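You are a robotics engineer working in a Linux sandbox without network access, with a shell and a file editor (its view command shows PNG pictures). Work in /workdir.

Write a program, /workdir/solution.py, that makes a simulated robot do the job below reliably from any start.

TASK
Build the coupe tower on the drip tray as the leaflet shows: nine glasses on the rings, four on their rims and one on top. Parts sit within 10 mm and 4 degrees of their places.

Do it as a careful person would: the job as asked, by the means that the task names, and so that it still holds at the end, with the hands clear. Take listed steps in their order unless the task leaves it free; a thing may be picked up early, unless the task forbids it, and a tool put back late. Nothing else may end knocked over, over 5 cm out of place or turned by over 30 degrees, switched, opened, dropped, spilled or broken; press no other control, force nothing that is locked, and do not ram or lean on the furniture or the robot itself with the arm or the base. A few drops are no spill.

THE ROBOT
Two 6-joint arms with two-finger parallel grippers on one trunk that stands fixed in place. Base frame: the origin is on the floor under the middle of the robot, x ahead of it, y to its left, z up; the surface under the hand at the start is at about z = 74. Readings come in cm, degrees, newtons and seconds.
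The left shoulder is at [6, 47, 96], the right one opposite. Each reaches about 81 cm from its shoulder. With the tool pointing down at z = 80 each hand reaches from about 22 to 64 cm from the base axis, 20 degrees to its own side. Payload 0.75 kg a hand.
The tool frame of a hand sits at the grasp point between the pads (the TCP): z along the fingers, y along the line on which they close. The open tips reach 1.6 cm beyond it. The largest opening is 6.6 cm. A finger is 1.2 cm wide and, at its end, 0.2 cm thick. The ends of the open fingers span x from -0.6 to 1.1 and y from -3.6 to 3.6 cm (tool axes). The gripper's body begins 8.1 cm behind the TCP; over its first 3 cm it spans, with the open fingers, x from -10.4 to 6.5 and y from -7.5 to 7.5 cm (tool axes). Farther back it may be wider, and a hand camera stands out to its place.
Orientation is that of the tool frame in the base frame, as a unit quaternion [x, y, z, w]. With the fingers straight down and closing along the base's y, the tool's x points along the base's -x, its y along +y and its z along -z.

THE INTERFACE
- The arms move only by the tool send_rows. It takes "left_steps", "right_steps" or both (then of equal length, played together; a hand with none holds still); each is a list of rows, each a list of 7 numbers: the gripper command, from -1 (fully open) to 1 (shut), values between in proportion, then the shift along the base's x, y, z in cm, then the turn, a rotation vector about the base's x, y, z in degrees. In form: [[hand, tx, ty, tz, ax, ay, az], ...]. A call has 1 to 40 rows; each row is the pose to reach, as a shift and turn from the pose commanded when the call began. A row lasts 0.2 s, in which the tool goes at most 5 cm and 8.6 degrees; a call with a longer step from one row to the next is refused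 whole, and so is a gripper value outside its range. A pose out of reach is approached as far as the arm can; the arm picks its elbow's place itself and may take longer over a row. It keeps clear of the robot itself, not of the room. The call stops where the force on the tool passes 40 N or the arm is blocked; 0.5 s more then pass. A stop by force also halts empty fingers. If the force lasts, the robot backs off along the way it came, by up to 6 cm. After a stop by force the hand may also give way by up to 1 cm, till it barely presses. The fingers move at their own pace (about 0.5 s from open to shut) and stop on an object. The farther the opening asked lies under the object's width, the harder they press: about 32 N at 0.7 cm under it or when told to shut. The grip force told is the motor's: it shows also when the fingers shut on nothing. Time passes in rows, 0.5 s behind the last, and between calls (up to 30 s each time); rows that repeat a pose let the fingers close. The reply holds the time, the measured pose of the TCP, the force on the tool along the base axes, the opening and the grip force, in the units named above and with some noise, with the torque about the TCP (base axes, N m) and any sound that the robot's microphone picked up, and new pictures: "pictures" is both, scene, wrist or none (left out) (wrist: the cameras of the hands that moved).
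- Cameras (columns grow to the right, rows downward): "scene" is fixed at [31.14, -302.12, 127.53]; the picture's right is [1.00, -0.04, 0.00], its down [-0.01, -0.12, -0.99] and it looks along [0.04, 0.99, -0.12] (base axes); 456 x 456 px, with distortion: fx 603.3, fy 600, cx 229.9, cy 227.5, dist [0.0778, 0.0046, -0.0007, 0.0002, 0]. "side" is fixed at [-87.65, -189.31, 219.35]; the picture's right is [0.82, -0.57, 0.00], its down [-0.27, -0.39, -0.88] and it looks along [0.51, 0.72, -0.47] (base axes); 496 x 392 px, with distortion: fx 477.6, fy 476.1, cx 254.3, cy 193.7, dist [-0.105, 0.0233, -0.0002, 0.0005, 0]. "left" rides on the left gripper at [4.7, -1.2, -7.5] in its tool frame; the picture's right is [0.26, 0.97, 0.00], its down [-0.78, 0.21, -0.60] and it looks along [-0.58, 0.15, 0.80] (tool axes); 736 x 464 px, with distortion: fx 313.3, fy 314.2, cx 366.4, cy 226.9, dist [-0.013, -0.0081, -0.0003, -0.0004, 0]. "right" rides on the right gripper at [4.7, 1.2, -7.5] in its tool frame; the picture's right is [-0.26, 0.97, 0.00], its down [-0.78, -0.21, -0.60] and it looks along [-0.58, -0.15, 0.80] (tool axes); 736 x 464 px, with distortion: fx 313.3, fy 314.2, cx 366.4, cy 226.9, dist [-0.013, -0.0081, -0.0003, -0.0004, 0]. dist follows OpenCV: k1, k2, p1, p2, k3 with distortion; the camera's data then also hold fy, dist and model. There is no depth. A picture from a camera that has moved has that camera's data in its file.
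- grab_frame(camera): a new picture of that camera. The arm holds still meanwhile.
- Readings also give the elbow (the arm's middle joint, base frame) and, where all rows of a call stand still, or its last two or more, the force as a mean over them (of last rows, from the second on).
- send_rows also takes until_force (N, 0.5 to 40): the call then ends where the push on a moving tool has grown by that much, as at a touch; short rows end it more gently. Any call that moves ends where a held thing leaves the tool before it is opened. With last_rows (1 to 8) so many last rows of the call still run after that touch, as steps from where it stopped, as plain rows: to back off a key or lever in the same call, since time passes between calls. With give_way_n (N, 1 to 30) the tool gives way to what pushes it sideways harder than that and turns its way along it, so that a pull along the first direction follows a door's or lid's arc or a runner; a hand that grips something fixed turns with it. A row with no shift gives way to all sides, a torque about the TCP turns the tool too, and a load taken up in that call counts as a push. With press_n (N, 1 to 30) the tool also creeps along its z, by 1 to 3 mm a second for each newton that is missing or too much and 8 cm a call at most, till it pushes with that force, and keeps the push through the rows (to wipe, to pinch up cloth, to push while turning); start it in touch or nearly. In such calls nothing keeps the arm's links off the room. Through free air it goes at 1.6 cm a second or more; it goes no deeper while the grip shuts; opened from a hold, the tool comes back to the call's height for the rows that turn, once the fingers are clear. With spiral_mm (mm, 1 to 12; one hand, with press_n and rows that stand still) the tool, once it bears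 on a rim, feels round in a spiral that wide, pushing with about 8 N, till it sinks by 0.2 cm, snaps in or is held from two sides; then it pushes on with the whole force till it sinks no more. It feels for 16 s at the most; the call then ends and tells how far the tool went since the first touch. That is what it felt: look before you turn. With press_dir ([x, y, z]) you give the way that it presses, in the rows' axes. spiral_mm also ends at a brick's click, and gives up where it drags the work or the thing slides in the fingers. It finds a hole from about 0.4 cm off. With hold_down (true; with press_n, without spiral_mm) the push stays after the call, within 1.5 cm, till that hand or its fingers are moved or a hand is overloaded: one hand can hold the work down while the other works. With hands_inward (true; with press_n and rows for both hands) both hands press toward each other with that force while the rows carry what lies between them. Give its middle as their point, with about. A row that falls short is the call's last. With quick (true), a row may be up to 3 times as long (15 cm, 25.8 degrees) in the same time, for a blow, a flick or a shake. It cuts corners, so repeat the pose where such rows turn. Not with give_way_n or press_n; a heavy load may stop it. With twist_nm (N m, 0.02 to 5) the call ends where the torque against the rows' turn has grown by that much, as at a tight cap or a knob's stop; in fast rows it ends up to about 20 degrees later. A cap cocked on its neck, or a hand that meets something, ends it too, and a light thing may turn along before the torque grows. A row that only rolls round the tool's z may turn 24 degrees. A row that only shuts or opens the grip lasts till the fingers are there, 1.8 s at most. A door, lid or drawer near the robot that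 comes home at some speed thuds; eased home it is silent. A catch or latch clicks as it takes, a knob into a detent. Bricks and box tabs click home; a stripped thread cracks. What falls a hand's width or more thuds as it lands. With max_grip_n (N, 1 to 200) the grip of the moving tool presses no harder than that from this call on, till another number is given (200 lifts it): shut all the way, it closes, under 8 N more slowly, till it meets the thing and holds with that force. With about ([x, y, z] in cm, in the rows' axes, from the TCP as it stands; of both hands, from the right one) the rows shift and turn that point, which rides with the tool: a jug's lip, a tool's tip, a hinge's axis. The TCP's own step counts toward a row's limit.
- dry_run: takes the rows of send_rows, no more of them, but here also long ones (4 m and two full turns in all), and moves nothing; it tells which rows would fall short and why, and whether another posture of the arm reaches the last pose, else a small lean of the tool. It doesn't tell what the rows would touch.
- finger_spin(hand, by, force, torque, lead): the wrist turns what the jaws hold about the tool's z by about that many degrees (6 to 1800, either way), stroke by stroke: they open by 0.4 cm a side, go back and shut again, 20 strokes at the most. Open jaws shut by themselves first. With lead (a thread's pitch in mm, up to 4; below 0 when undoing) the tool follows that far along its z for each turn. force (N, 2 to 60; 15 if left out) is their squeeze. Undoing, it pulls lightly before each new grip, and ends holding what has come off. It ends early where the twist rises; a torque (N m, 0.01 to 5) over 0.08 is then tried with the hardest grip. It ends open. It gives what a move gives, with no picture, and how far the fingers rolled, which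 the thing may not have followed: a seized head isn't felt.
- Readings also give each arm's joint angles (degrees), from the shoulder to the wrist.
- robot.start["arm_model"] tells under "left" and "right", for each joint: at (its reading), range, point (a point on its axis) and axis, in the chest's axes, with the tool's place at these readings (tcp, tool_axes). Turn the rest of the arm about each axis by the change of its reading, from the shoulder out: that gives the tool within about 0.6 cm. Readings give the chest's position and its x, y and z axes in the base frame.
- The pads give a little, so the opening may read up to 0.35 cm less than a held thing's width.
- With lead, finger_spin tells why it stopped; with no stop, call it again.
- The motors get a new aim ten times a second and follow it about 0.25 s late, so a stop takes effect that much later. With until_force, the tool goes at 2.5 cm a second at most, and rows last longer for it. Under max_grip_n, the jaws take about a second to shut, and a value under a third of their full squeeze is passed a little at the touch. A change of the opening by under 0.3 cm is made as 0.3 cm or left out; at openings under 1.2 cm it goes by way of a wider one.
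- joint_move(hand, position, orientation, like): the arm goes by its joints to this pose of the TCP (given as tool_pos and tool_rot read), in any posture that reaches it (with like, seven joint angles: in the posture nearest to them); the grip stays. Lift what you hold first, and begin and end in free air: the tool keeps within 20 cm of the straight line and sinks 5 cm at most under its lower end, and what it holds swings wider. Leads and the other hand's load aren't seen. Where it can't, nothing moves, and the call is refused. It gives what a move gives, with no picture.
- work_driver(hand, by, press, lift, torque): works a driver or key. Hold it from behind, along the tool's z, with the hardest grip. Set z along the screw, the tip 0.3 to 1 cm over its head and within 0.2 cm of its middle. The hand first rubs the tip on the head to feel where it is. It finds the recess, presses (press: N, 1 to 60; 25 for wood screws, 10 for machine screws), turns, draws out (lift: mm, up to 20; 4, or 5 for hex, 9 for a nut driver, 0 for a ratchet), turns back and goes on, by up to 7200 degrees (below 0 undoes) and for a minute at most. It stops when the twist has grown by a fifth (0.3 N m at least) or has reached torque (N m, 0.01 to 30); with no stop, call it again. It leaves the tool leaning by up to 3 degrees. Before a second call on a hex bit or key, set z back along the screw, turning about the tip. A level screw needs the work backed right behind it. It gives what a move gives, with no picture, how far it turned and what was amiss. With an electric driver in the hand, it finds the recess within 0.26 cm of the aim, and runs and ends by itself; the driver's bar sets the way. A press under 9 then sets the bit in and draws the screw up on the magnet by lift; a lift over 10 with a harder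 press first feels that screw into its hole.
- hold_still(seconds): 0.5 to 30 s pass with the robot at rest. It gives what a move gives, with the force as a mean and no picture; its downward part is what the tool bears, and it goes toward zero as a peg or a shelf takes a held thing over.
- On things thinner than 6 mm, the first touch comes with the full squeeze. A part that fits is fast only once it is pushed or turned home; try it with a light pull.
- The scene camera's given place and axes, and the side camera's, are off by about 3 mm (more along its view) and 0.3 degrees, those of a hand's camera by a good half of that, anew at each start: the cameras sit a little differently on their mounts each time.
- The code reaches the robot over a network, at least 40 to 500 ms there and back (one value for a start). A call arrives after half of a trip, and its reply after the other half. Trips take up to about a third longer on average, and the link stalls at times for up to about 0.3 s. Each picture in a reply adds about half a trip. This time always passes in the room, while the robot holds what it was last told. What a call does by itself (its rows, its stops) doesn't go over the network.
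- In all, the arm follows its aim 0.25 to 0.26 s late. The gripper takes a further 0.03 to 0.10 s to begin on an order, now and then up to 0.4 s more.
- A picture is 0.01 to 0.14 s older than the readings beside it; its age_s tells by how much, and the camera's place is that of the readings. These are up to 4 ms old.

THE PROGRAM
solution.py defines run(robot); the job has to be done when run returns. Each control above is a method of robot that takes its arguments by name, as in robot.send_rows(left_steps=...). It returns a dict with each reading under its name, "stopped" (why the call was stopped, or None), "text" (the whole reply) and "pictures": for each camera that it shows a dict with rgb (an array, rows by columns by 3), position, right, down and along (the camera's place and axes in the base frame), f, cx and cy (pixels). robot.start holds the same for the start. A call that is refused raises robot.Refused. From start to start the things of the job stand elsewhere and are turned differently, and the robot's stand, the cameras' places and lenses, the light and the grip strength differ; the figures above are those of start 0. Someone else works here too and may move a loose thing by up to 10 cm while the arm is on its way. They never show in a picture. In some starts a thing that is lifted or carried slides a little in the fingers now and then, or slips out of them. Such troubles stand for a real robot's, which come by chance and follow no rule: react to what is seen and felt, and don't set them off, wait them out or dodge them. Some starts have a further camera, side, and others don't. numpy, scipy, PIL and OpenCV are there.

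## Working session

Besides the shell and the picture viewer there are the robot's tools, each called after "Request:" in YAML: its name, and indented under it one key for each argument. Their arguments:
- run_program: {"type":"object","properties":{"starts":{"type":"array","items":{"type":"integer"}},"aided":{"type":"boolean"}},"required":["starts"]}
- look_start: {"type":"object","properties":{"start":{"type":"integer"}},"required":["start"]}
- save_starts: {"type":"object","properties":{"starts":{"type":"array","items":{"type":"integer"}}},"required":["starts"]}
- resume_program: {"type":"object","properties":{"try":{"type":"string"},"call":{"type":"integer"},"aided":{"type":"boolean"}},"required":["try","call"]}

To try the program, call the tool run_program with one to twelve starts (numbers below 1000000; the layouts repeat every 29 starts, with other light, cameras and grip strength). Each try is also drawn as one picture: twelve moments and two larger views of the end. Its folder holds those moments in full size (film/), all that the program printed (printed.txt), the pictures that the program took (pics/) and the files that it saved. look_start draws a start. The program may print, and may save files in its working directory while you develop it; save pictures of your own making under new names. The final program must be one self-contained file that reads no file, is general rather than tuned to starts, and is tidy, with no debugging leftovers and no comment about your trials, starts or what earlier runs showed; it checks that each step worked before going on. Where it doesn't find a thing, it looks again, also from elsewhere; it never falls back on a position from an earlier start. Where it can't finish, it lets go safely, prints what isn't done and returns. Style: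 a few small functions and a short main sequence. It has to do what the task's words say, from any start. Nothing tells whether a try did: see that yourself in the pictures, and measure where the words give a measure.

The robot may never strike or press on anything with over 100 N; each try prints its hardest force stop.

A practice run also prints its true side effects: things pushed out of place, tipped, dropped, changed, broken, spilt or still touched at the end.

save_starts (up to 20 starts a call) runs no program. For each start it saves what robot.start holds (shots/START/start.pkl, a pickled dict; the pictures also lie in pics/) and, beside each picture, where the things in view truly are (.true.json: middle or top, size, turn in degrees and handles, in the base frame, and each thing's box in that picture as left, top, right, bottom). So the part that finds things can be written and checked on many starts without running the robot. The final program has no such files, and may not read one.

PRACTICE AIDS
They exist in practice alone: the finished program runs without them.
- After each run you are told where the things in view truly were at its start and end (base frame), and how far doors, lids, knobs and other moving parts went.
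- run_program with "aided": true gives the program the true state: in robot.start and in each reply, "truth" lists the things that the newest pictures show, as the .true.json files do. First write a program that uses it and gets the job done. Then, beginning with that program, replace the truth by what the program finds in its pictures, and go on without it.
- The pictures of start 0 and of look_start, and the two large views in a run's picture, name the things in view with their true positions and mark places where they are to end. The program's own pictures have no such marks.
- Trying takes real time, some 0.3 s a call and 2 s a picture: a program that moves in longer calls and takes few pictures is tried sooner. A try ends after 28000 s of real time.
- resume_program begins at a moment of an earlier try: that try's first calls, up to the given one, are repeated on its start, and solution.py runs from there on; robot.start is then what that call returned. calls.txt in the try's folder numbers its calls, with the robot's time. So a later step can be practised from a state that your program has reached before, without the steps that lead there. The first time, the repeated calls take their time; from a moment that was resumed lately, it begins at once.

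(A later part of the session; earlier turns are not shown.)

```bash
cd /workdir; cat src/40_arm.py src/50_survey.py
```

```text
# ---------------------------------------------------------------- the arms

# Expected size of an arm's errors: joint offsets, shoulder shift, camera shift and turn, sag, stand tilt.
ERROR_SPREAD = np.r_[np.full(6, 3 * DEG), 3, 3, 1.5, np.full(3, 0.15), np.full(3, 0.25 * DEG),
                     np.full(3, 0.5 * DEG), np.full(2, 0.2 * DEG)]
# Half the lag that friction leaves between each joint and its command.
USUAL_PLAY = np.array([0.15, 1.15, 0.42, 0.25, 0.15, 0.2]) * DEG


def joint_errors(q, errors):
    """What has to be added to the joints' readings: fixed offsets and the sag under the arm's weight."""
    upper, fore, hand = np.moveaxis(np.sin(np.cumsum(q[..., [1, 2, 4]], -1)), -1, 0)
    sag = np.zeros(q.shape)
    sag[..., [1, 2, 4]] = np.stack([upper + 0.6 * fore, fore, hand], -1) * errors[15:18]
    return errors[:6] + sag


class Arm:
    """One arm, moved in true coordinates: its errors and its joints' friction are allowed for."""

    def __init__(self, robot, name):
        self.robot, self.name = robot, name
        self.side = 1 if name == 'left' else -1
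        self.shoulder = np.round(robot.start['chest position'], 1) + robot.start['arm_model'][name]['point'][1]
        self.errors, self.sightings = np.zeros(len(ERROR_SPREAD)), []
        self.take(robot.start)
        position, axes = self.read_pose
        camera, camera_axes = self.camera_as_read(robot.start['pictures'][name])
        self.mount = axes.T @ (camera - position), axes.T @ camera_axes
        self.opening = FULL_OPENING
        self.play = np.stack([np.zeros(6), USUAL_PLAY], 1)
        self.play_cov = np.array([np.diag([0.3 * DEG, 0.4 * b]) ** 2 for b in USUAL_PLAY])
        self.command, self.slack = self.q, np.zeros(6)

    def take(self, reply):
        """Notes the readings of a reply."""
        self.read_pose = (np.array(reply[self.name + '_tool_pos']),
                          Rotation.from_quat(reply[self.name + '_tool_rot']).as_matrix())
        self.q = inverse(self.read_pose[0] - self.shoulder, self.read_pose[1])
        self.width = reply[self.name + '_width']

    @staticmethod
    def camera_as_read(picture):
        axes = np.column_stack([picture['right'], picture['down'], picture['along']])
        return np.array(picture['position'], float), Rotation.from_matrix(axes).as_matrix()

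    def tool(self, q=None, errors=None):
        """The true pose of the tool at these joint readings."""
        q, errors = self.q if q is None else q, self.errors if errors is None else errors
        position, axes = forward(q + joint_errors(q, errors))
        stand = turn([*errors[18:20], 0])
        return self.shoulder + errors[6:9] + position @ stand.T, stand @ axes

    def camera(self, q, errors):
        """The true pose of the hand's camera at these joint readings."""
        position, axes = self.tool(q, errors)
        return position + axes @ (self.mount[0] + errors[9:12]), axes @ turn(errors[12:15]) @ self.mount[1]

    def joints(self, position, axes):
        """The joint readings at which the tool truly has this pose."""
        stand = turn([*self.errors[18:20], 0])
        q = inverse((position - self.shoulder - self.errors[6:9]) @ stand, stand.T @ axes, 12 * DEG)
        return q - joint_errors(q - self.errors[:6], self.errors)

    def look(self):
        picture = self.robot.grab_frame(camera=self.name)['pictures'][self.name]
        camera, camera_axes = self.camera_as_read(picture)
        axes = camera_axes @ self.mount[1].T
        q = inverse(camera - axes @ self.mount[0] - self.shoulder, axes)
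        return View(picture, q, self.camera(q, self.errors), self.tool(q), self.width)

    def calibrate(self, view, seen, information, tray):
        """Takes in a view in which the tray, whose pose is known, was seen at another."""
        blur = np.diag(np.r_[np.full(3, 0.03), np.full(3, 0.06 * DEG)] ** 2)
        weight = np.linalg.cholesky(np.linalg.inv(np.linalg.inv(information) + blur)).T
        self.sightings.append((view.q, view.axes.T @ (seen[0] - view.position), view.axes.T @ seen[1], *tray, weight))
        q, local, local_axes, middles, tray_axes, weights = map(np.array, zip(*self.sightings))

        def misses(errors):
            position, axes = self.camera(q, errors)
            miss = np.c_[position + apply(axes, local) - middles, turn_between(axes @ local_axes, tray_axes)]
            return np.r_[apply(weights, miss).ravel(), errors / ERROR_SPREAD]

        self.errors = least_squares(misses, self.errors, x_scale=ERROR_SPREAD, loss='soft_l1', f_scale=3).x

    def resync(self):
        """Makes the commanded pose known by commanding the present one outright."""
        position, axes = self.read_pose
        self.command, self.slack = self.q, np.zeros(6)
        try:
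            self.take(self.robot.joint_move(hand=self.name, position=position.tolist(),
                                            orientation=Rotation.from_matrix(axes).as_quat().tolist()))
        except self.robot.Refused:
            self.play_cov[:, 0, 0] += DEG ** 2

    def send(self, commands):
        """Plays joint commands as rows, one each; says whether the arm could follow them all the way."""
        position, axes = forward(self.command)
        positions, all_axes = forward(np.array(commands))
        rows = np.c_[np.full(len(commands), 1 - 2 * self.opening / FULL_OPENING), positions - position,
                     turn_between(all_axes, axes) / DEG]
        try:
            reply = self.robot.send_rows(**{self.name + '_steps': rows.tolist()})
        except self.robot.Refused as refusal:
            raise Trouble(f'a move of the {self.name} arm was refused: {refusal}') from refusal
        self.command = commands[-1]
        self.take(reply)
        fell_short = 'out of reach' in reply['text']
        if fell_short or reply['stopped']:
            self.resync()
        if reply['stopped']:
            raise Trouble(f'the {self.name} arm stopped: {reply["stopped"]}')
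        return not fell_short

    def follow(self, path, pace=3.0):
        """Goes through joint postures at pace cm a row, each command leading its joint by the play."""
        start, commands = self.q, [self.command]
        for old, new in zip([self.q, *path], path):
            count = row_count(old, new, pace)
            for q in np.linspace(old, new, count + 1)[1:]:
                self.slack = np.clip(self.slack + (new - old) / count / (0.1 * DEG), -1, 1)
                command = q + self.play[:, 0] + self.play[:, 1] * self.slack
                commands += list(np.linspace(commands[-1], command, row_count(commands[-1], command, 4.4) + 1)[1:])
        commands = commands[1:] + commands[-1:]
        if all(self.send(commands[first:first + 40]) for first in range(0, len(commands), 40)):
            self.learn_play(np.abs(self.q - start).max())

    def learn_play(self, travel):
        """A small Kalman filter for each joint: command - reading = offset + play * slack."""
        for i, (slack, cov) in enumerate(zip(self.slack, self.play_cov)):
            cov += np.diag([0.03 * DEG + 0.01 * travel, USUAL_PLAY[i] * (0.02 + 0.1 * travel)]) ** 2
            h = np.array([1, slack])
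            gain = cov @ h / (h @ cov @ h + (0.06 * DEG) ** 2)
            self.play[i] += gain * (self.command[i] - self.q[i] - h @ self.play[i])
            cov -= np.outer(gain, h @ cov)
        self.play[:, 0] = np.clip(self.play[:, 0], -4 * DEG, 4 * DEG)
        self.play[:, 1] = np.clip(self.play[:, 1], 0.3 * USUAL_PLAY, 2 * USUAL_PLAY)

    def line(self, position, axes, pace=2.0):
        """Moves the tool straight to a pose."""
        start, start_axes = self.tool()
        shares = np.linspace(0, 1, 2 + int(length(position - start) / 2))[1:, None]
        self.follow(self.joints(start + shares * (position - start),
                                turn(shares * turn_between(axes, start_axes)) @ start_axes), pace)

    def settle(self, position, axes):
        """Takes up what the tool still lacks to a pose."""
        for allowed in (0.4, 0.5, 0.6):
            if length(position - self.tool()[0]) < allowed:
                return
            self.line(position, axes, 0.8)
        if length(position - self.tool()[0]) > 0.7:
            raise Trouble(f'the {self.name} hand does not get where it should be')

    @property
    def holds(self):
        return self.opening == 0 and self.width > 0.1

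    def fingers(self, opening):
        self.opening = opening
        self.send([self.command] * 3)


def row_count(q0, q1, pace):
    """How many rows a move between two postures takes at pace cm and 1.7 * pace degrees a row."""
    positions, axes = forward(np.linspace(q0, q1, 5))
    longest = max(length(np.diff(positions, axis=0)).max(), length(turn_between(axes[1:], axes[:-1])).max() / DEG / 1.7)
    return max(1, int(np.ceil(4 * longest / pace)))


# ---------------------------------------------------------------- looking round

# The views of the tray for calibration: height in cm, then swing, roll and lean in degrees.
TRAY_VIEWS = [(32, 0, 0, 10), (28, 20, 50, 15), (23, -15, 95, 25), (32, 10, 130, 10), (23, 25, 80, 35),
              (25, -25, 20, 30), (23, 10, -40, 10), (34, -20, -90, 25), (24, 15, -100, 30), (26, 0, -80, 10)]


def posture_to_see(arm, point, height, swing=0.0, roll=0.0, lean=0.0):
    """A posture whose camera, about height above a point, has it in the part clear of the fingers."""
    toward = point - arm.shoulder
    leans, pulls = (a.ravel() for a in np.meshgrid(np.arange(-20, 51, 5) * DEG, np.arange(0, 21, 2.0)))
    axes = about_z(direction(toward) + swing) @ about_y(np.pi - leans) @ about_z(roll)
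    ray = axes @ arm.mount[1] @ unit(np.array([0, -0.33, 1]))
    position = point + ray * height / ray[:, 2:] - axes @ arm.mount[0] - pulls[:, None] * unit(toward * [1, 1, 0])
    q = arm.joints(position, axes)
    cost = np.abs(leans - lean) / DEG + 3 * pulls + 50 * np.maximum(10 - joint_margin(q) / DEG, 0)
    return q[cost.argmin()]


def park(arm):
    """Draws the arm back, high over its own side of the table."""
    arm.follow([np.array([-15 * arm.side, -2, 88, 0, 85, 0]) * DEG], 4.0)


def find_tray(arm, around):
    """Looks about a point till the rings are seen; returns the tray's middle and axes."""
    for x, y in ((0, 0), (10, 0), (-10, 0), (0, 18), (0, -18), (15, 15), (15, -15)):
        spot = around + [x, y, 0]
        for _ in range(3):
            arm.follow([posture_to_see(arm, spot, 32, lean=10 * DEG)], 4.0)
            view = arm.look()
            middle, axes, _, shares = fit_tray(view, *search_tray(view, spot, 22))
            spot = np.array([*middle[:2], MAT_Z])
            if (shares > 0.4).sum() >= 7:
                return spot, about_z(direction(axes[:, 0]))
            if shares.mean() < 0.25:
                break
    raise Trouble('the drip tray was not found')


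def tray_stays(arm, table):
    """Says whether the tray is still where it was; if not, its new place is taken."""
    middle, axes = find_tray(arm, table.tray[0])
    if length(middle - table.tray[0]) < 0.5 and length(turn_between(axes, table.tray[1])) < 2 * DEG:
        return True
    table.tray, table.tower = (middle, axes), {}
    return False


def calibrate(arm, table):
    """Views the empty tray from many postures, from which the arm learns its errors; says whether it did."""
    for height, swing, roll, lean in TRAY_VIEWS:
        arm.follow([posture_to_see(arm, table.tray[0], height, swing * DEG, roll * DEG, lean * DEG)], 4.0)
        view = arm.look()
        guess = search_tray(view, table.tray[0], 3.5) if len(arm.sightings) < 3 else table.tray
        middle, axes, information, shares = fit_tray(view, *guess)
        if shares.sum() > 3:
            arm.calibrate(view, (middle, axes), information, table.tray)
    done = len(arm.sightings) >= 6 and tray_stays(arm, table)
    park(arm)
    return done
```

```bash
cd /workdir; cat src/60_plan.py src/70_build.py
```

```text
# ---------------------------------------------------------------- planning

# The leaflet's order, as row (far first), column and layer.
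STEPS = [(row, column, 0) for row in (1, 0, -1) for column in (0, 1, -1)]
STEPS += [(row, column, 1) for row in (0.5, -0.5) for column in (0.5, -0.5)] + [(0, 0, 2)]
PITCH = RING_PITCH + 0.2                   # leaves a little more air between the bowls
CARRY_Z = MAT_Z + 2 * HEIGHT + 2.5         # a carried rim: its foot clears the coupes that stand
PINCH_OPENING = 2.3
WORK_HALF, OTHER_THINGS = 49.0, 13.0       # this far aside from the tray, other things stand this high


class Table:
    """What is where: the tray (middle, axes), the spare coupes' rims and, by step, those in the tower."""

    def __init__(self):
        self.tray, self.spare, self.tower = None, [], {}
        self.mishaps = []                      # where a hand was when a move went wrong

    def place(self, step, pitch=PITCH):
        """Where the middle of a step's rim belongs."""
        row, column, layer = STEPS[step]
        return self.tray[0] + self.tray[1] @ [row * pitch, column * pitch, (layer + 1) * HEIGHT]

    def from_tray(self, points):
        return (points - self.tray[0]) @ self.tray[1]

    def tops(self, but):
        """The tops of all coupes but the one whose rim is at a point; one that lies counts twice."""
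        others = [rim for rim in (*self.spare, *self.tower.values()) if length(rim.middle - but) > 4]
        tops = [rim.middle + UP * BOWL_RADIUS * rim.lies for rim in others]
        return np.reshape(tops + [rim.foot + UP * BOWL_RADIUS for rim in others if rim.lies], (-1, 3))

    def room(self, points, but):
        """How far it is from points to the nearest coupe, up to what is ample."""
        return length((points[..., None, :] - self.tops(but))[..., :2]).min(-1, initial=16)

    def side(self, step):
        """The side whose arm should fill a step's place; the middle ones are shared out."""
        row, column, layer = STEPS[step]
        nearer = 1 if self.tray[0][1] > 0 else -1
        return np.sign(column) or (nearer if row == 1 or layer == 2 else -nearer)

    def free_side(self, step, side):
        """The way from a step's place toward the robot and outward, as far as no neighbour stands there."""
        row, column, layer = STEPS[step]
        taken, outward = [STEPS[other] for other in self.tower], np.sign(column) or side
        is_free = [(row - 1, column, layer) not in taken, (row, column + outward, layer) not in taken, False]
        return self.tray[1] @ unit(np.array([-1, outward, 0]) * is_free)

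    def free_spot(self, side, rim, z):
        """A handy place with room around it, on one side of the tray, for this rim at height z."""
        spots = np.array([[x, y * side, z - MAT_Z] for x in range(-12, 9, 2) for y in range(23, 38, 2)])
        spots, handy = self.tray[0] + spots @ self.tray[1].T, [38, self.tray[0][1] + 29 * side, z]
        return spots[np.argmax(self.room(spots, rim) - 0.1 * length(spots - handy))]

    def take_stock(self, rims):
        """Keeps the best seen of these rims as the spares; says whether all coupes are accounted for."""
        known = list(self.tower.values())
        for rim in sorted(rims, key=lambda rim: -rim.traced):
            if all(length(rim.middle - other.middle) > 5.8 for other in known):
                known.append(rim)
        self.spare = known[len(self.tower):len(STEPS)]
        return len(known) >= len(STEPS)

    def sits_well(self, step, strictly):
        """Whether a step's coupe is within the task's limits or, strictly, also leaves its neighbours room."""
        rim = self.tower.get(step)
        if rim is None or strictly and length((rim.middle - self.place(step))[:2]) > 0.42:
            return False
        return length(rim.middle - self.place(step, RING_PITCH)) < 0.9 and rim.tilt < 4 * DEG


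def coupe_axes(spin):
    """A spin is the heading toward which a coupe is tipped, how far, and its turn about the stem."""
    heading, tilt, yaw = np.moveaxis(spin, -1, 0)
    return about_z(heading) @ about_y(tilt) @ about_z(yaw - heading)


class Grip:
    """The tool's pose against a coupe, measured from the middle of its rim."""

    def __init__(self, offset, axes, by_stem=False):
        self.offset, self.axes, self.by_stem = offset, axes, by_stem

    def pose(self, rim, spin, back=0.0):
        """The tool's pose at a coupe, drawn back by so much along the fingers."""
        axes = coupe_axes(spin)
        return rim + apply(axes, self.offset - np.multiply.outer(back, self.axes[:, 2])), axes @ self.axes

    def shows_rim(self, arm, back=0.0):
        """Whether the hand's camera looks into the bowl steeply enough to measure the rim."""
        return not self.by_stem and unit(self.offset + self.axes @ (arm.mount[0] - [0, 0, back]))[2] > 0.18


def pinch(arm, lean):
    """One finger inside the bowl's wall and one outside. Leaning along the rim, they reach on to keep off it."""
    out, slope = np.array([0.0, -arm.side, 0.0]), WALL_SLOPE * np.cos(lean)
    down = -UP * np.cos(slope) - out * np.sin(slope)
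    y = -arm.side * (out * np.cos(slope) - UP * np.sin(slope))
    z = down * np.cos(lean) - np.array([np.sin(lean), 0, 0])
    axes = np.column_stack([np.cross(y, z), y, z])
    onward = np.array([-0.45 * np.tan(lean) * abs(np.tan(lean)), 0, 0])
    return Grip(out * WALL_RADIUS + down * 0.7 + onward - axes @ PAD_MIDDLE, axes)


def stem_grip(lean, roll):
    """The fingers across the stem of a coupe that lies, leaning along it."""
    axes = about_y(np.pi / 2 + lean) @ about_z(roll)
    return Grip(-UP * STEM_DROP - axes @ PAD_MIDDLE, axes, by_stem=True)


def grips(arm, rim):
    """The ways to take a coupe, each with what speaks against it. The stem serves only to shift one that lies."""
    leans = (-44, 44, -51, 51, -58, 58) if rim.lies else (0, -12, 12, -22, 22, -30, -37, -44, -51, -58)
    stems = product((0, -22, 22), (0, 180)) if rim.lies else ()
    return ([((lean / 20) ** 2 + 15 * (abs(lean) > 40), pinch(arm, lean * DEG)) for lean in leans]
            + [(30 + abs(lean) / 3, stem_grip(lean * DEG, roll * DEG)) for lean, roll in stems])


def hand_points():
    """Points on the hand (tool frame) and the room that each should keep."""
    fingers = np.vstack([np.linspace(FINGER[0], FINGER[1], 6), FINGER[2:4]]).reshape(-1, 3) + [0, PINCH_OPENING / 2, 0]
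    rail = [[x, y, -8.1] for x in (-3, 3) for y in (2.5, 5, 7.5)]
    corners = (-6, -8.1), (-8.9, -8.1), (-10.4, -9.5), (-10.4, -13), (6.5, -8.1), (5.3, -6.8)
    cameras = [[x, y, z] for x, z in corners for y in (0, 2.3)]
    wrist = [[x, 3.5, z] for x in (-4, 4) for z in (-14, -19, -24)]
    half = np.vstack([fingers, rail, cameras, wrist])
    points = np.vstack([half, half * [1, -1, 1]])
    return points, np.clip(1.0 - 0.2 * points[:, 2], 1.0, 2.5)


HAND_POINTS, HAND_ROOM = hand_points()


def hand_at(position, axes):
    return position[..., None, :] + HAND_POINTS @ np.swapaxes(axes, -1, -2)


def strain(arm, position, axes):
    """What speaks against tool poses on the robot's part: joint limits, the trunk, a hand far from upright."""
    q = arm.joints(position, axes)
    margin = joint_margin(q) / DEG
    into_trunk = (TRUNK_CORNER - arm.shoulder - hand_at(*forward(q))).min(-1).max(-1)
    return (np.maximum(12 - margin, 0) ** 2 / 10 + 4 * np.maximum(into_trunk + 2.5, 0) ** 2
            + 1000 * ((margin < 0) | (into_trunk > 0)) + 10 * (1 + axes[..., 2, 2]))


def crowding(table, tops, rim, position, axes):
    """What speaks against tool poses at a rim on the table's part: coupes, the leaflet, whatever else is there."""
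    points = hand_at(position, axes)
    apart = points[..., None, :] - tops[length(tops[:, :2] - rim[:2]) < 32]
    gap = np.hypot(np.maximum(length(apart[..., :2]) - BOWL_RADIUS, 0), np.maximum(apart[..., 2], 0)).min(-1, initial=9)
    (ahead, aside, high), own = np.moveaxis(table.from_tray(points), -1, 0), table.from_tray(rim)
    floor = (TABLE_Z + TRAY_EDGE * (np.maximum(abs(ahead), abs(aside)) < TRAY_HALF + 1)
             + OTHER_THINGS * (abs(aside) > max(WORK_HALF, abs(own[1]) + 4)))
    squeeze = np.maximum(1 - np.minimum(gap, points[..., 2] - floor) / HAND_ROOM, 0).max(-1)
    into_leaflet = np.minimum(np.minimum(ahead - 13 - 0.15 * high, 29 - high),
                              min(abs(own[1]), 40) - abs(aside) if own[0] > 13 else 9)
    return (60 * squeeze ** 2 + 1000 * (squeeze > 0.8) + np.maximum(into_leaflet, 0).max(-1) ** 2 / 2
            + sum(6 * (length(position - mishap) < 2.5) for mishap in table.mishaps))


class Move:
    """A coupe's way to a step's place or, in a grip that leans too far for that, to a free spot."""

    def __init__(self, arm, table, step, rim, grip):
        self.arm, self.table, self.grip = arm, table, grip
        self.rim, self.lies, self.is_detour = rim.middle, rim.lies, -grip.axes[2, 2] < np.cos(41 * DEG)
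        self.place = table.place(step)
        if self.is_detour:
            self.place = table.free_spot(arm.side, self.rim, TABLE_Z + (BOWL_RADIUS if grip.by_stem else HEIGHT))
        self.free_side = table.free_side(step, arm.side)
        self.is_nudge = length(self.rim - self.place) < 3
        above = [*self.rim[:2], self.rim[2] + 1 if self.is_nudge else CARRY_Z]
        spins, costs = self.spins_at(self.rim, above, rim.tipping)
        self.spin, self.cost = spins[costs.argmin()], costs.min()

    def spins_at(self, rim, above, tipping):
        """All spins of the coupe at a spot, and what speaks against going in, out and above it with each."""
        ahead = tipping[0] if self.grip.by_stem else direction(rim - self.arm.shoulder)
        yaws = np.arange(-175, 176, 7) * DEG
        spins = tipping + np.outer(ahead + yaws, UP)
        poses = self.grip.pose(np.array([rim, rim, rim, rim, above]), spins[:, None], np.array([0, 2, 5, 9, 0]))
        costs = (strain(self.arm, *poses) + crowding(self.table, self.table.tops(but=self.rim), rim, *poses)).max(1)
        return spins, costs + ndimage.uniform_filter1d(np.minimum(costs - costs.min(), 30), 3) / 2 + yaws ** 2 / 6

    def end_tipping(self):
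        """Upright, unless it is held by the stem: then it stays on its side and comes to face outward."""
        heading, tilt, _ = self.spin
        to_outward = (110 * DEG * self.arm.side - heading + np.pi) % (2 * np.pi) - np.pi
        return np.array([heading + np.clip(to_outward, -2, 2), tilt, 0] if self.grip.by_stem else [heading, 0, 0])

    def gate(self, z):
        """A point in front of the leaflet, on the way from the coupe to the shoulder."""
        toward = (self.arm.shoulder - self.rim) * [1, 1, 0]
        return np.array([*self.rim[:2], z]) + toward * max(self.rim[0] - self.table.tray[0][0] - 2, 0) / -toward[0]

    def way(self):
        """Points from above the coupe's spot to beside its place, each with the share of the turning done."""
        gate, entry, tops = self.gate(0), self.place + 4 * self.free_side, self.table.tops(but=self.rim)
        passed = length((np.linspace(gate, entry, 30)[:, None] - tops)[..., :2]).min(0) < 2 * BOWL_RADIUS + 2
        z = max(CARRY_Z + HEIGHT * self.lies, self.place[2] + 3, *(tops[passed, 2] + HEIGHT + 2.5))
        corners = np.array([[*self.rim[:2], CARRY_Z, 0], [*gate[:2], z, 0], [*entry[:2], z, 1],
                            [*(self.place + 1.2 * self.free_side + 3 * UP), 1]])
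        counts = 2 + (length(np.diff(corners, axis=0) * [1, 1, 1, 25]) / 3).astype(int)
        way = np.vstack([corners[0], *(np.linspace(*leg)[1:] for leg in zip(corners, corners[1:], counts))])
        return way[:, :3], way[:, 3:]

    def route(self):
        """The rims and the best spins along the way, and what speaks against them."""
        if self.is_nudge:
            return self.place[None] + UP, self.spin[None], 1000 * self.is_detour
        rims, shares = self.way()
        ends, costs = self.spins_at(self.place, rims[shares.argmax()], self.end_tipping())
        spins = self.spin + shares * (ends[:, None] - self.spin)
        q = self.arm.joints(*self.grip.pose(rims, spins))
        margin, jump = joint_margin(q).min(1) / DEG, np.abs(np.diff(q, axis=1)).max((1, 2)) / DEG
        no_room = self.is_detour and self.table.room(self.place, self.rim) < 8.5 + 4.5 * self.grip.by_stem
        costs += np.maximum(12 - margin, 0) ** 2 / 20 + 1000 * ((margin < -3) | (jump > 50) | no_room)
        return rims, spins[costs.argmin()], costs.min()


def rank(arm, table, step, rim):
    """Low for a coupe on the tray, for one that stands handy and for the arm whose turn it is."""
    ends = table.from_tray(np.array([rim.middle, rim.foot]))[:, :2]
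    on_tray, aside = np.abs(ends).max(1).min() < RING_PITCH + 2 * BOWL_RADIUS, ends[0, 1] * arm.side
    ease = min(abs(aside) - 16, 3 * (60 - length((rim.middle - arm.shoulder)[:2])))
    return 100 * (arm.side != table.side(step)) + 100 * (aside < -10) + 300 * (not on_tray) + 30 * rim.lies + ease / 2


def plan(arms, table, step):
    """The handiest move toward filling a step's place."""
    in_the_way = [rim for rim in table.spare
                  if length((np.array([rim.middle, rim.foot]) - table.place(step))[:, :2]).min() < 2 * BOWL_RADIUS]
    rims = [table.tower[step]] if step in table.tower else in_the_way or table.spare
    options = [(rank(arm, table, step, rim) + cost, arm, rim, grip)
               for arm in arms for rim in rims for cost, grip in grips(arm, rim)]
    best = (900, None)
    for cost, arm, rim, grip in sorted(options, key=lambda option: option[0]):
        if cost < best[0]:
            move = Move(arm, table, step, rim, grip)
            cost += move.cost + (move.route()[2] if cost + move.cost < best[0] else 0)
            best = min(best, (cost, move), key=lambda option: option[0])
    if best[1] is None:
        raise Trouble('no coupe can be brought to the next place')
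    return best[1]

# ---------------------------------------------------------------- taking stock

# Where to look for coupes: so far ahead of the tray's middle and so far to the arm's side of it.
FIRST_SPOTS = [(-8, 24), (8, 24), (22, 28), (18, 42), (4, 40), (-10, 40)]
MORE_SPOTS = [(8, 6), (-6, 6), (-20, 4), (-18, 20), (0, 18), (14, 18),
              (14, 34), (30, 38), (10, 52), (-4, 52), (-18, 36), (0, 32)]


def look_at(arm, point, height, roll=0):
    arm.follow([posture_to_see(arm, point, height, roll=roll * arm.side * DEG)], 4.0)
    return arm.look()


def survey(arms, table, roll=0):
    """Looks over the table from more and more places; says whether all the coupes are accounted for."""
    rims = []
    for spots, height, more_roll in ((FIRST_SPOTS, 28, 0), (MORE_SPOTS, 32, 0), (FIRST_SPOTS + MORE_SPOTS, 32, 50)):
        views = []
        for arm in arms:
            for x, y in spots:
                views.append(look_at(arm, table.tray[0] + [x, y * arm.side, HEIGHT], height, roll + more_roll))
            park(arm)
        rims += [rim for view in views for rim in search_standing(view)]
        if not table.take_stock(rims):
            rims += search_lying(views, table.tray[0])
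        if table.take_stock(rims):
            return True
    return False


def inspect(arm, table, last):
    """Measures the coupe just set down, and any of its layer that has stirred; strikes off those that are gone."""
    steps = [last] + [step for step in table.tower if step != last and STEPS[step][2] == STEPS[last][2]]
    before = {step: table.tower.pop(step, None) for step in steps}
    for roll, target in product((0, 50, -50), steps):
        if target not in table.tower:
            view = look_at(arm, table.place(target), 22, roll)
            rim = best_rim(view, table.place(target), spread=LOOSE)
            if rim.found and rim.in_view > 0.7 and abs(rim.middle[2] - table.place(target)[2]) < 1:
                table.tower[target] = rim
            for step in set(steps[1:]) - set(table.tower):
                rim = fit_rim(view, before[step].middle)
                if rim.found and length(rim.middle - before[step].middle) < 0.3:
                    table.tower[step] = before[step]
    park(arm)


# ---------------------------------------------------------------- moving a coupe

def pick_up(move):
    """Closes in on the coupe, by sight where its rim can be seen, and shuts the fingers on it."""
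    arm = move.arm
    arm.fingers(PINCH_OPENING)
    arm.follow([arm.joints(*move.grip.pose(move.gate(max(move.rim[2], CARRY_Z - 7)), move.spin, 9))], 4.0)
    for back in (9, 4, 2.2, 0.7, 0):
        arm.line(*move.grip.pose(move.rim, move.spin, back), 3.0 if back > 3 else 1.0)
        if back != 0.7 and move.grip.shows_rim(arm, back):
            rim = best_rim(arm.look(), move.rim, coupe_axes(move.spin), LOOSE if move.lies else STANDING)
            if not rim.found or length(rim.middle - move.rim) > (1.5 if back or move.lies else 0.6):
                raise Trouble('a coupe is not where it was')
            move.rim, move.spin = rim.middle, rim.tipping + UP * move.spin
    arm.settle(*move.grip.pose(move.rim, move.spin))
    arm.fingers(0)
    if not arm.holds:
        raise Trouble('the fingers shut on nothing')


def measure_grip(move, is_new=False):
    """Sees how the coupe sits in the fingers just now."""
    if not move.arm.holds:
        raise Trouble('the coupe has left the fingers')
    if not move.grip.shows_rim(move.arm):
        return
    view = move.arm.look()
    position, axes = view.tool
    glass = axes @ move.grip.axes.T
    middle = position - glass @ move.grip.offset
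    held, slid = fit_rim(view, middle, glass, HELD_FAST), best_rim(view, middle, glass, SLID)
    rim = slid if is_new or slid.traced > held.traced + 0.08 else held
    if rim.found:
        move.grip = Grip(rim.axes.T @ (position - rim.middle), rim.axes.T @ axes)


def carry(move):
    """Lifts the coupe and brings it to just above its place; returns its spin there."""
    arm = move.arm
    position, axes = arm.tool()
    arm.line(position + UP * (0.8 if move.is_nudge else 2), axes, 1.0)
    measure_grip(move, is_new=True)
    if not move.is_nudge:
        arm.line(*move.grip.pose(np.array([*move.rim[:2], CARRY_Z]), move.spin))
        measure_grip(move)
    rims, spins, _ = move.route()
    arm.follow(arm.joints(*move.grip.pose(rims, spins)))
    return spins[-1]


def lower(move, place, spin):
    """Eases the coupe down, coming in from the free side, till its foot touches."""
    for height in (1.2, 0.4, -0.1):
        measure_grip(move)
        move.arm.line(*move.grip.pose(place + UP * height + move.free_side * 0.35 * max(height, 0), spin), 0.8)
    measure_grip(move)
    move.arm.settle(*move.grip.pose(place - 0.1 * UP, spin))


def let_go(arm):
    """Opens the fingers and draws them out along their length."""
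    arm.fingers(PINCH_OPENING)
    position, axes = arm.tool()
    for back, pace in ((1.0, 0.8), (3, 1.0), (9, 3.0)):
        arm.line(position - back * axes[:, 2], axes, pace)


def take_back(move):
    """Retraces the route with a coupe that is still held, and lowers it where it stood."""
    arm = move.arm
    path = arm.joints(*move.grip.pose(*move.route()[:2]))
    arm.follow(path[length(path - arm.q).argmin()::-1])
    arm.line(*move.grip.pose(move.rim + UP * (1 if move.is_nudge else 3), move.spin))
    lower(move, move.rim, move.spin)


def bring(move):
    """Makes one move; says whether it went through. Either way it ends with an empty hand."""
    try:
        pick_up(move)
        lower(move, move.place, carry(move))
        return True
    except Trouble as trouble:
        print(f'Trying again: {trouble}.')
        move.table.mishaps.append(move.arm.tool()[0])
        for _ in range(3):
            with suppress(Trouble):
                if move.arm.holds:
                    take_back(move)
                break
        return False
    finally:
        let_go(move.arm)


# ---------------------------------------------------------------- the job

IN_FRONT = np.array([45, 0, MAT_Z])        # the middle of the hands' reach, where the search begins


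def prepare(arms, table):
    """Gets the hands up, finds the tray and calibrates both arms on it."""
    for arm in arms:
        arm.resync()
        position, axes = arm.tool()
        arm.line(np.maximum(position, [-np.inf, -np.inf, 102]), axes, 3.0)
        park(arm)
    for _ in range(3):
        for arm in arms:
            arm.errors, arm.sightings = 0 * arm.errors, []
        table.tray = find_tray(arms[0], IN_FRONT)
        if all(calibrate(arm, table) for arm in arms):
            return
    raise Trouble('the arms could not be calibrated on the rings')


def fill(arms, table, step, attempt):
    """One attempt at a step's place, after which it is known again where the coupes are."""
    at_hand = [rim for rim in table.spare if table.from_tray(rim.middle)[1] * table.side(step) > 0 and not rim.lies]
    if step not in table.tower and not at_hand:
        survey(arms, table)
    move = plan(arms, table, step)
    placed = bring(move) and not move.is_detour
    table.spare = [rim for rim in table.spare if length(rim.middle - move.rim) > 4]
    if not placed:
        park(move.arm)
    if step == 0 and len(table.tower) < 2:
        placed &= tray_stays(move.arm, table)
    expected = {*table.tower, step} if placed else {*table.tower}
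    inspect(move.arm, table, step)
    gone = expected - {*table.tower}
    if gone or not placed:
        if not survey(arms, table, roll=-20 * attempt % 60) and gone:
            raise Trouble('a coupe has gone from the tower')


def build(arms, table):
    """Fills the places in the leaflet's order, and resets any coupe that does not sit well."""
    attempts, step = [0] * len(STEPS), 0
    while wrong := [s for s in range(len(STEPS)) if not table.sits_well(s, strictly=s == step and attempts[s] < 3)]:
        step = wrong[0]
        if attempts[step] == 7:
            raise Trouble(f'coupe {step + 1} could not be set in its place')
        fill(arms, table, step, attempts[step])
        attempts[step] += 1


def run(robot):
    arms, table = [Arm(robot, 'left'), Arm(robot, 'right')], Table()
    try:
        prepare(arms, table)
        survey(arms, table)
        build(arms, table)
        print('The tower stands.')
    except (Trouble, robot.Refused) as trouble:
        print(f'Not done: {trouble}. {len(table.tower)} of {len(STEPS)} coupes are in the tower.')
        for arm in arms:
            with suppress(Trouble):
                let_go(arm)
                park(arm)
```

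```bash
cd /workdir/dev; ls; cat replay.py; echo ------; cat t38.py; echo ------; cat lib.py; echo -----; cat e8.py; echo ------; cat harness.py; echo -----; cat build.sh
```

```text
a1.py
a2.py
a3.py
a4.py
a5.py
a6.py
a7.py
base.py
base2.py
build.sh
cam.py
e1.py
e10.py
e11.py
e2.py
e3.py
e4.py
e5.py
e6.py
e7.py
e8.py
e9.py
harness.py
kin.py
lay_a.png
lay_b.png
layouts.py
lib.py
mock.py
mock2.py
mock3.py
msum.py
plot.py
poses4.pkl
replay.py
ringfit.py
t0.py
t1.py
t10.py
t11.py
t12.py
t13.py
t14.py
t15.py
t16.py
t17.py
t18.py
t19.py
t2.py
t20.py
t21.py
t22.py
t23.py
t24.py
t25.py
t26.py
t27.py
t28.py
t29.py
t3.py
t30.py
t31.py
t32.py
t33.py
t34.py
t35.py
t36.py
t37.py
t38.py
t4.py
t5.py
t6.py
t7.py
t8.py
t9.py
v.png
v2.png
v3.png
# rebuilds calibrated Views from the pictures of an unaided run
from lib import *
import json,os
class Replay:
    Refused=Exception
    def __init__(s,run,start):
        s.d=runs(run,str(start))[0]; s.start=pickle.load(open(f'/workdir/shots/{start%29}/start.pkl','rb'))
        s.F={int(os.path.basename(f).split('_')[0]):f[:-5] for f in glob.glob(s.d+'/pics/*.json')}; s.F.pop(0,None); s.order=sorted(s.F); s.k=0
    def pic(s,n):
        p=json.load(open(s.F[n]+'.json')); p['rgb']=cv2.imread(s.F[n]+'.png')[...,::-1]; return p
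    def grab_frame(s,camera):
        n=s.order[s.k]; s.k+=1; assert s.F[n].endswith(camera),(n,camera); return {'pictures':{camera:s.pic(n)}}
def calibrated(run,start):
    r=Replay(run,start); Arm.follow=lambda *a,**k:None; Arm.resync=lambda s:None
    arms,table=[Arm(r,'left'),Arm(r,'right')],Table(); prepare(arms,table)
    def view(n,width=2.3):
        r.k=r.order.index(n); a=arms[r.F[n].endswith('right')]; a.width=width; v=a.look(); v.rgb=r.pic(n)['rgb']; return v
    return r,arms,table,view
------
from replay import *
r,arms,table,view=calibrated(25,1018); print(table.tray[0],[a.errors[:6]/DEG for a in arms])
N=[n for n in r.order if 173<=n<337]; print(len(N))
rim=max((best_rim(view(167),np.array([39.5,6.,78.1]),about_z(h*DEG)@ON_ITS_SIDE,LOOSE*2) for h in range(-150,-60,10)),key=lambda r:r.traced)
print(rim.middle,rim.tipping/DEG,rim.traced,rim.in_view); pickle.dump((rim.middle,rim.axes),open('/tmp/rim1018.pkl','wb'))
P=lambda pts:rim.middle+pts@(about_z(rim.tipping[0])@ON_ITS_SIDE).T
for n in N[:36]:
    v=view(n); s=v.sees(v.pixels(P(BAND_POINTS))).mean()
    if s>.5:
        f=best_rim(v,rim.middle,rim.axes,LOOSE); g=np.clip(4*ridges(v.gold,2.5,10),-1,1)
        print(n,'traced %.2f/%.2f gold %.2f'%(f.traced,f.in_view,v.read(g,v.pixels(P(BAND_POINTS))).mean()),v.read(v.rosy,v.pixels(P(IN_GLASS))),v.read(v.rosy,v.pixels(P(BESIDE_GLASS))))
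ims=[]
for n in (167,175):
    v=view(n); ims.append(np.hstack([v.rgb[:260,100:560],np.dstack([v.rosy*255]*3)[:260,100:560],np.dstack([v.gold*127+128]*3)[:260,100:560]]))
cv2.imwrite('/tmp/a.png',np.vstack(ims).astype(np.uint8)[...,::-1])
------
import sys,glob,pickle; sys.path.insert(0,'/workdir/dev')
src=''.join(open(f).read() for f in sorted(glob.glob('/workdir/src/*.py')))
exec(compile(src,'src','exec'))
from cam import show
np.set_printoptions(precision=2,suppress=True,linewidth=220)
def runs(n,start='*'):
    return sorted(glob.glob(f'/workdir/runs/{n:03d}_start{start}'))
def loadrun(d):
    L=pickle.load(open(d+'/log.pkl','rb')); return L
def rgb_of(l): return cv2.imdecode(l['pic']['rgb'],-1)
def view_of(l):
    pic=dict(l['pic']); pic['rgb']=rgb_of(l)
    v=View(pic,l['q'],l['camera'],l['tool'],l['width']); v.rgb=pic['rgb']; return v
def to_world(L):
    tr=[l for l in L if l['kind']=='tray'][0]['tray']
    t=[t for l in L if l['kind']=='look' and l['truth'] for t in l['truth'] if t['name']=='drip tray']
    if t: c=np.array(t[0]['centre'][:2]+[MAT_Z])
    else: c=np.array([min((38.5,43.5,48.5,53.5),key=lambda x:abs(x-tr[0][0])),min((-3,2,7),key=lambda y:abs(y-tr[0][1])),MAT_Z])
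    return lambda p: tr[0]+tr[1]@(np.array(p)-c)
def draw_rim(im,v,middle,axes,col,k=1):
    P=v.pixels(middle+(circle(40)*BAND_RADIUS-UP*BAND_DROP)@axes.T)
    for p in P:
        if abs(p).max()<3000: cv2.circle(im,tuple(((p*k+(k-1)/2)*16).astype(int)),16,col,-1,cv2.LINE_AA,4)
def draw_mask(im,v):
    cs,_=cv2.findContours((v.free<.5).astype(np.uint8),cv2.RETR_LIST,cv2.CHAIN_APPROX_NONE); cv2.drawContours(im,cs,-1,(0,255,255),1)
-----

def _run(robot):
    arms, table = [Arm(robot, 'left'), Arm(robot, 'right')], Table()
    prepare(arms, table); survey(arms, table)
    for step in range(13):
        for attempt in range(4):
            if table.sits_well(step, strictly=False): break
            fill(arms, table, step, attempt)
    rng = np.random.default_rng(int(abs(table.spare[0].middle[0]) * 1000))
    def truth(tag):
        T = [t for t in robot.grab_frame(camera='scene')['truth'] if t['name'] == 'coupe' and t['centre'][2] < 78.7]
        print('  ', tag, [(t['centre'], t['tilt']) for t in T])
    for k in range(5):
        if not table.spare: break
        if not table.spare[0].lies:
            move = plan(arms, table, 13); arm = move.arm
            try:
                pick_up(move)
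                arm.line(*move.grip.pose(move.rim + UP * 3, move.spin)); measure_grip(move, True)
                spot = table.tray[0] + [rng.uniform(-8, 14), arm.side * rng.uniform(26, 36), HEIGHT + 3]
                for _ in range(50):
                    h = rng.uniform(0, 2 * np.pi); spin = np.array([h, 32 * DEG, move.spin[2]])
                    if joint_margin(arm.joints(*move.grip.pose(spot, spin))) > 8 * DEG and hand_at(*move.grip.pose(spot, spin))[:, 2].min() > 82: break
                arm.line(*move.grip.pose(spot, move.spin)); arm.line(*move.grip.pose(spot, spin))
                arm.fingers(4.0)
            except Trouble as t: print(t)
            let_go(arm); park(arm); table.spare = []
            truth('dropped'); survey(arms, table)
        if table.spare and table.spare[0].lies:
            try: move = plan(arms, table, 13)
            except Trouble as t: print(t); break
            ok = bring(move); park(move.arm); truth(f'moved {ok} width {[l for l in LOG if l["kind"] == "fingers" and l["by"][0] == "pick_up"][-1]["width"]}')
            table.spare = []; survey(arms, table)
    try: build(arms, table)
    except Trouble as t: print('Not done', t)
------

# ---- dev harness
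import pickle, time
LOG = []
def note(kind, **k):
    LOG.append(dict(kind=kind, **k))
class Spy:
    def __init__(s, robot):
        s._r = robot; s.start = robot.start; s.Refused = robot.Refused; s.n = 0; s.truth = {}; s.clock = 0
    def __getattr__(s, name):
        f = getattr(s._r, name)
        def call(**k):
            r = f(**k); s.n += 1; s.last = r; s.clock = r.get('clock', s.clock)
            return r
        return call
_look, _follow, _fingers = Arm.look, Arm.follow, Arm.fingers
def _caller():
    import sys
    f = sys._getframe(2); out = []
    while f and len(out) < 3:
        out.append(f.f_code.co_name); f = f.f_back
    return out
def look(s):
    v = _look(s); r = s.robot.last; pic = dict(r['pictures'][s.name])
    pic['rgb'] = cv2.imencode('.png', pic['rgb'])[1]
    v.index = len(LOG)
    note('look', arm=s.name, n=s.robot.n, pic=pic, q=v.q, camera=(v.position, v.axes), tool=v.tool, width=s.width, truth=r.get('truth'), errors=s.errors.copy(), mount=s.mount, shoulder=s.shoulder, by=_caller(), clock=s.robot.clock)
    return v
def follow(s, path, *a, **k):
    q0 = s.q; play = s.play.copy(); c0 = s.command
    try:
        return _follow(s, path, *a, **k)
    finally:
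        note('move', arm=s.name, n=s.robot.n, q0=q0, c0=c0, path=np.array(path), q=s.q, command=s.command, slack=s.slack, play=play, err=s.tool()[0] - s.tool(path[-1])[0], tool=s.tool(), width=s.width, text=s.robot.last['text'], stopped=s.robot.last['stopped'], by=_caller(), clock=s.robot.clock)
def fingers(s, *a, **k):
    try:
        return _fingers(s, *a, **k)
    finally:
        note('fingers', arm=s.name, n=s.robot.n, q=s.q, tool=s.tool(), width=s.width, text=s.robot.last['text'], by=_caller(), clock=s.robot.clock)
Arm.look, Arm.follow, Arm.fingers = look, follow, fingers
_run = run
def run(robot):
    t = time.process_time()
    try:
        _run(Spy(robot))
    finally:
        score(robot)
        note('end', cpu=time.process_time() - t, start={k: v for k, v in robot.start.items() if k != 'pictures'})
        pickle.dump(LOG, open('log.pkl', 'wb'))
_find_tray, _plan, _measure, _inspect, _survey = find_tray, plan, measure_grip, inspect, survey
def find_tray(*a):
    i = len(LOG); t = _find_tray(*a); note('tray', tray=t)
    if len(LOG) - i > 3: print('tray looks', (len(LOG) - i) // 2)
    return t
def plan(arms, table, step):
    m = _plan(arms, table, step)
    note('plan', step=step, arm=m.arm.name, rim=m.rim, yaw=m.spin[2], spin=m.spin, rights=m.lies, detour=m.is_detour, grip=(m.grip.offset, m.grip.axes), cost=m.cost, place=m.place, nudge=m.is_nudge)
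    if m.is_detour: print('shifts' if m.grip.by_stem else 'rights' if m.lies else 'fetches', m.arm.name, m.rim.round(1), (m.spin / DEG).round(), 'lean', round(np.arcsin(-m.grip.axes[0, 2]) / DEG), 'cost', round(m.cost), 'call', m.arm.robot.n)
    if m.is_nudge: print('nudge', step, (m.rim - m.place).round(2))
    return m
def measure_grip(move, is_new=False):
    old = move.grip; i = len(LOG)
    try:
        _measure(move, is_new)
    finally:
        new = move.grip
        note('held', look=i, old=(old.offset, old.axes), grip=(new.offset, new.axes), found=new is not old)
        foot = lambda g: g.axes.T @ (-UP * HEIGHT - g.offset)
        if new is old and new.shows_rim(move.arm): print('unseen in hand, call', move.arm.robot.n)
        elif not is_new and length(foot(new) - foot(old)) > 0.3: print('slid', move.arm.robot.n, (foot(new) - foot(old)).round(2))
def inspect(arm, table, last):
    r = _inspect(arm, table, last)
    note('inspect', step=last, ok=r, tower={s: v.__dict__ for s, v in table.tower.items()})
    return r
def survey(arms, table, **k):
    i = len(LOG)
    try:
        return _survey(arms, table, **k)
    finally:
        note('survey', spare=[r.__dict__ for r in table.spare]); print('survey', sum(l['kind'] == 'look' for l in LOG[i:]), 'views', len(table.spare), 'spare', *[('lying', r.middle.round(1).tolist(), round(float(r.traced), 2)) for r in table.spare if r.lies])

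def score(robot):
    T = robot.grab_frame(camera='scene').get('truth')
    if not T: return
    trays = [t for l in LOG if l['kind'] == 'look' and l['truth'] for t in l['truth'] if t['name'] == 'drip tray']
    C = [t for t in T if t['name'] == 'coupe']; note('final', truth=T)
    if not trays or not C: return
    c = np.array(trays[-1]['centre'][:2] + [74.45]); R = about_z((trays[-1]['yaw'] + 90) * DEG)
    P = np.array([c + R @ [r * 7.7, k * 7.7, l * 8.9 + 4.45] for r, k, l in STEPS])
    e = length(P[:, None] - np.array([t['centre'] for t in C])).min(1)
    print('SCORE', len(C), 'worst', e.max().round(2), 'tilt', max(t['tilt'] for t in C), 'tray', trays[-1]['centre'])
-----
#!/bin/bash
cd /workdir; cat src/*.py dev/harness.py > solution.py; python3 -c "import ast;ast.parse(open('solution.py').read())"; wc -l solution.py
```

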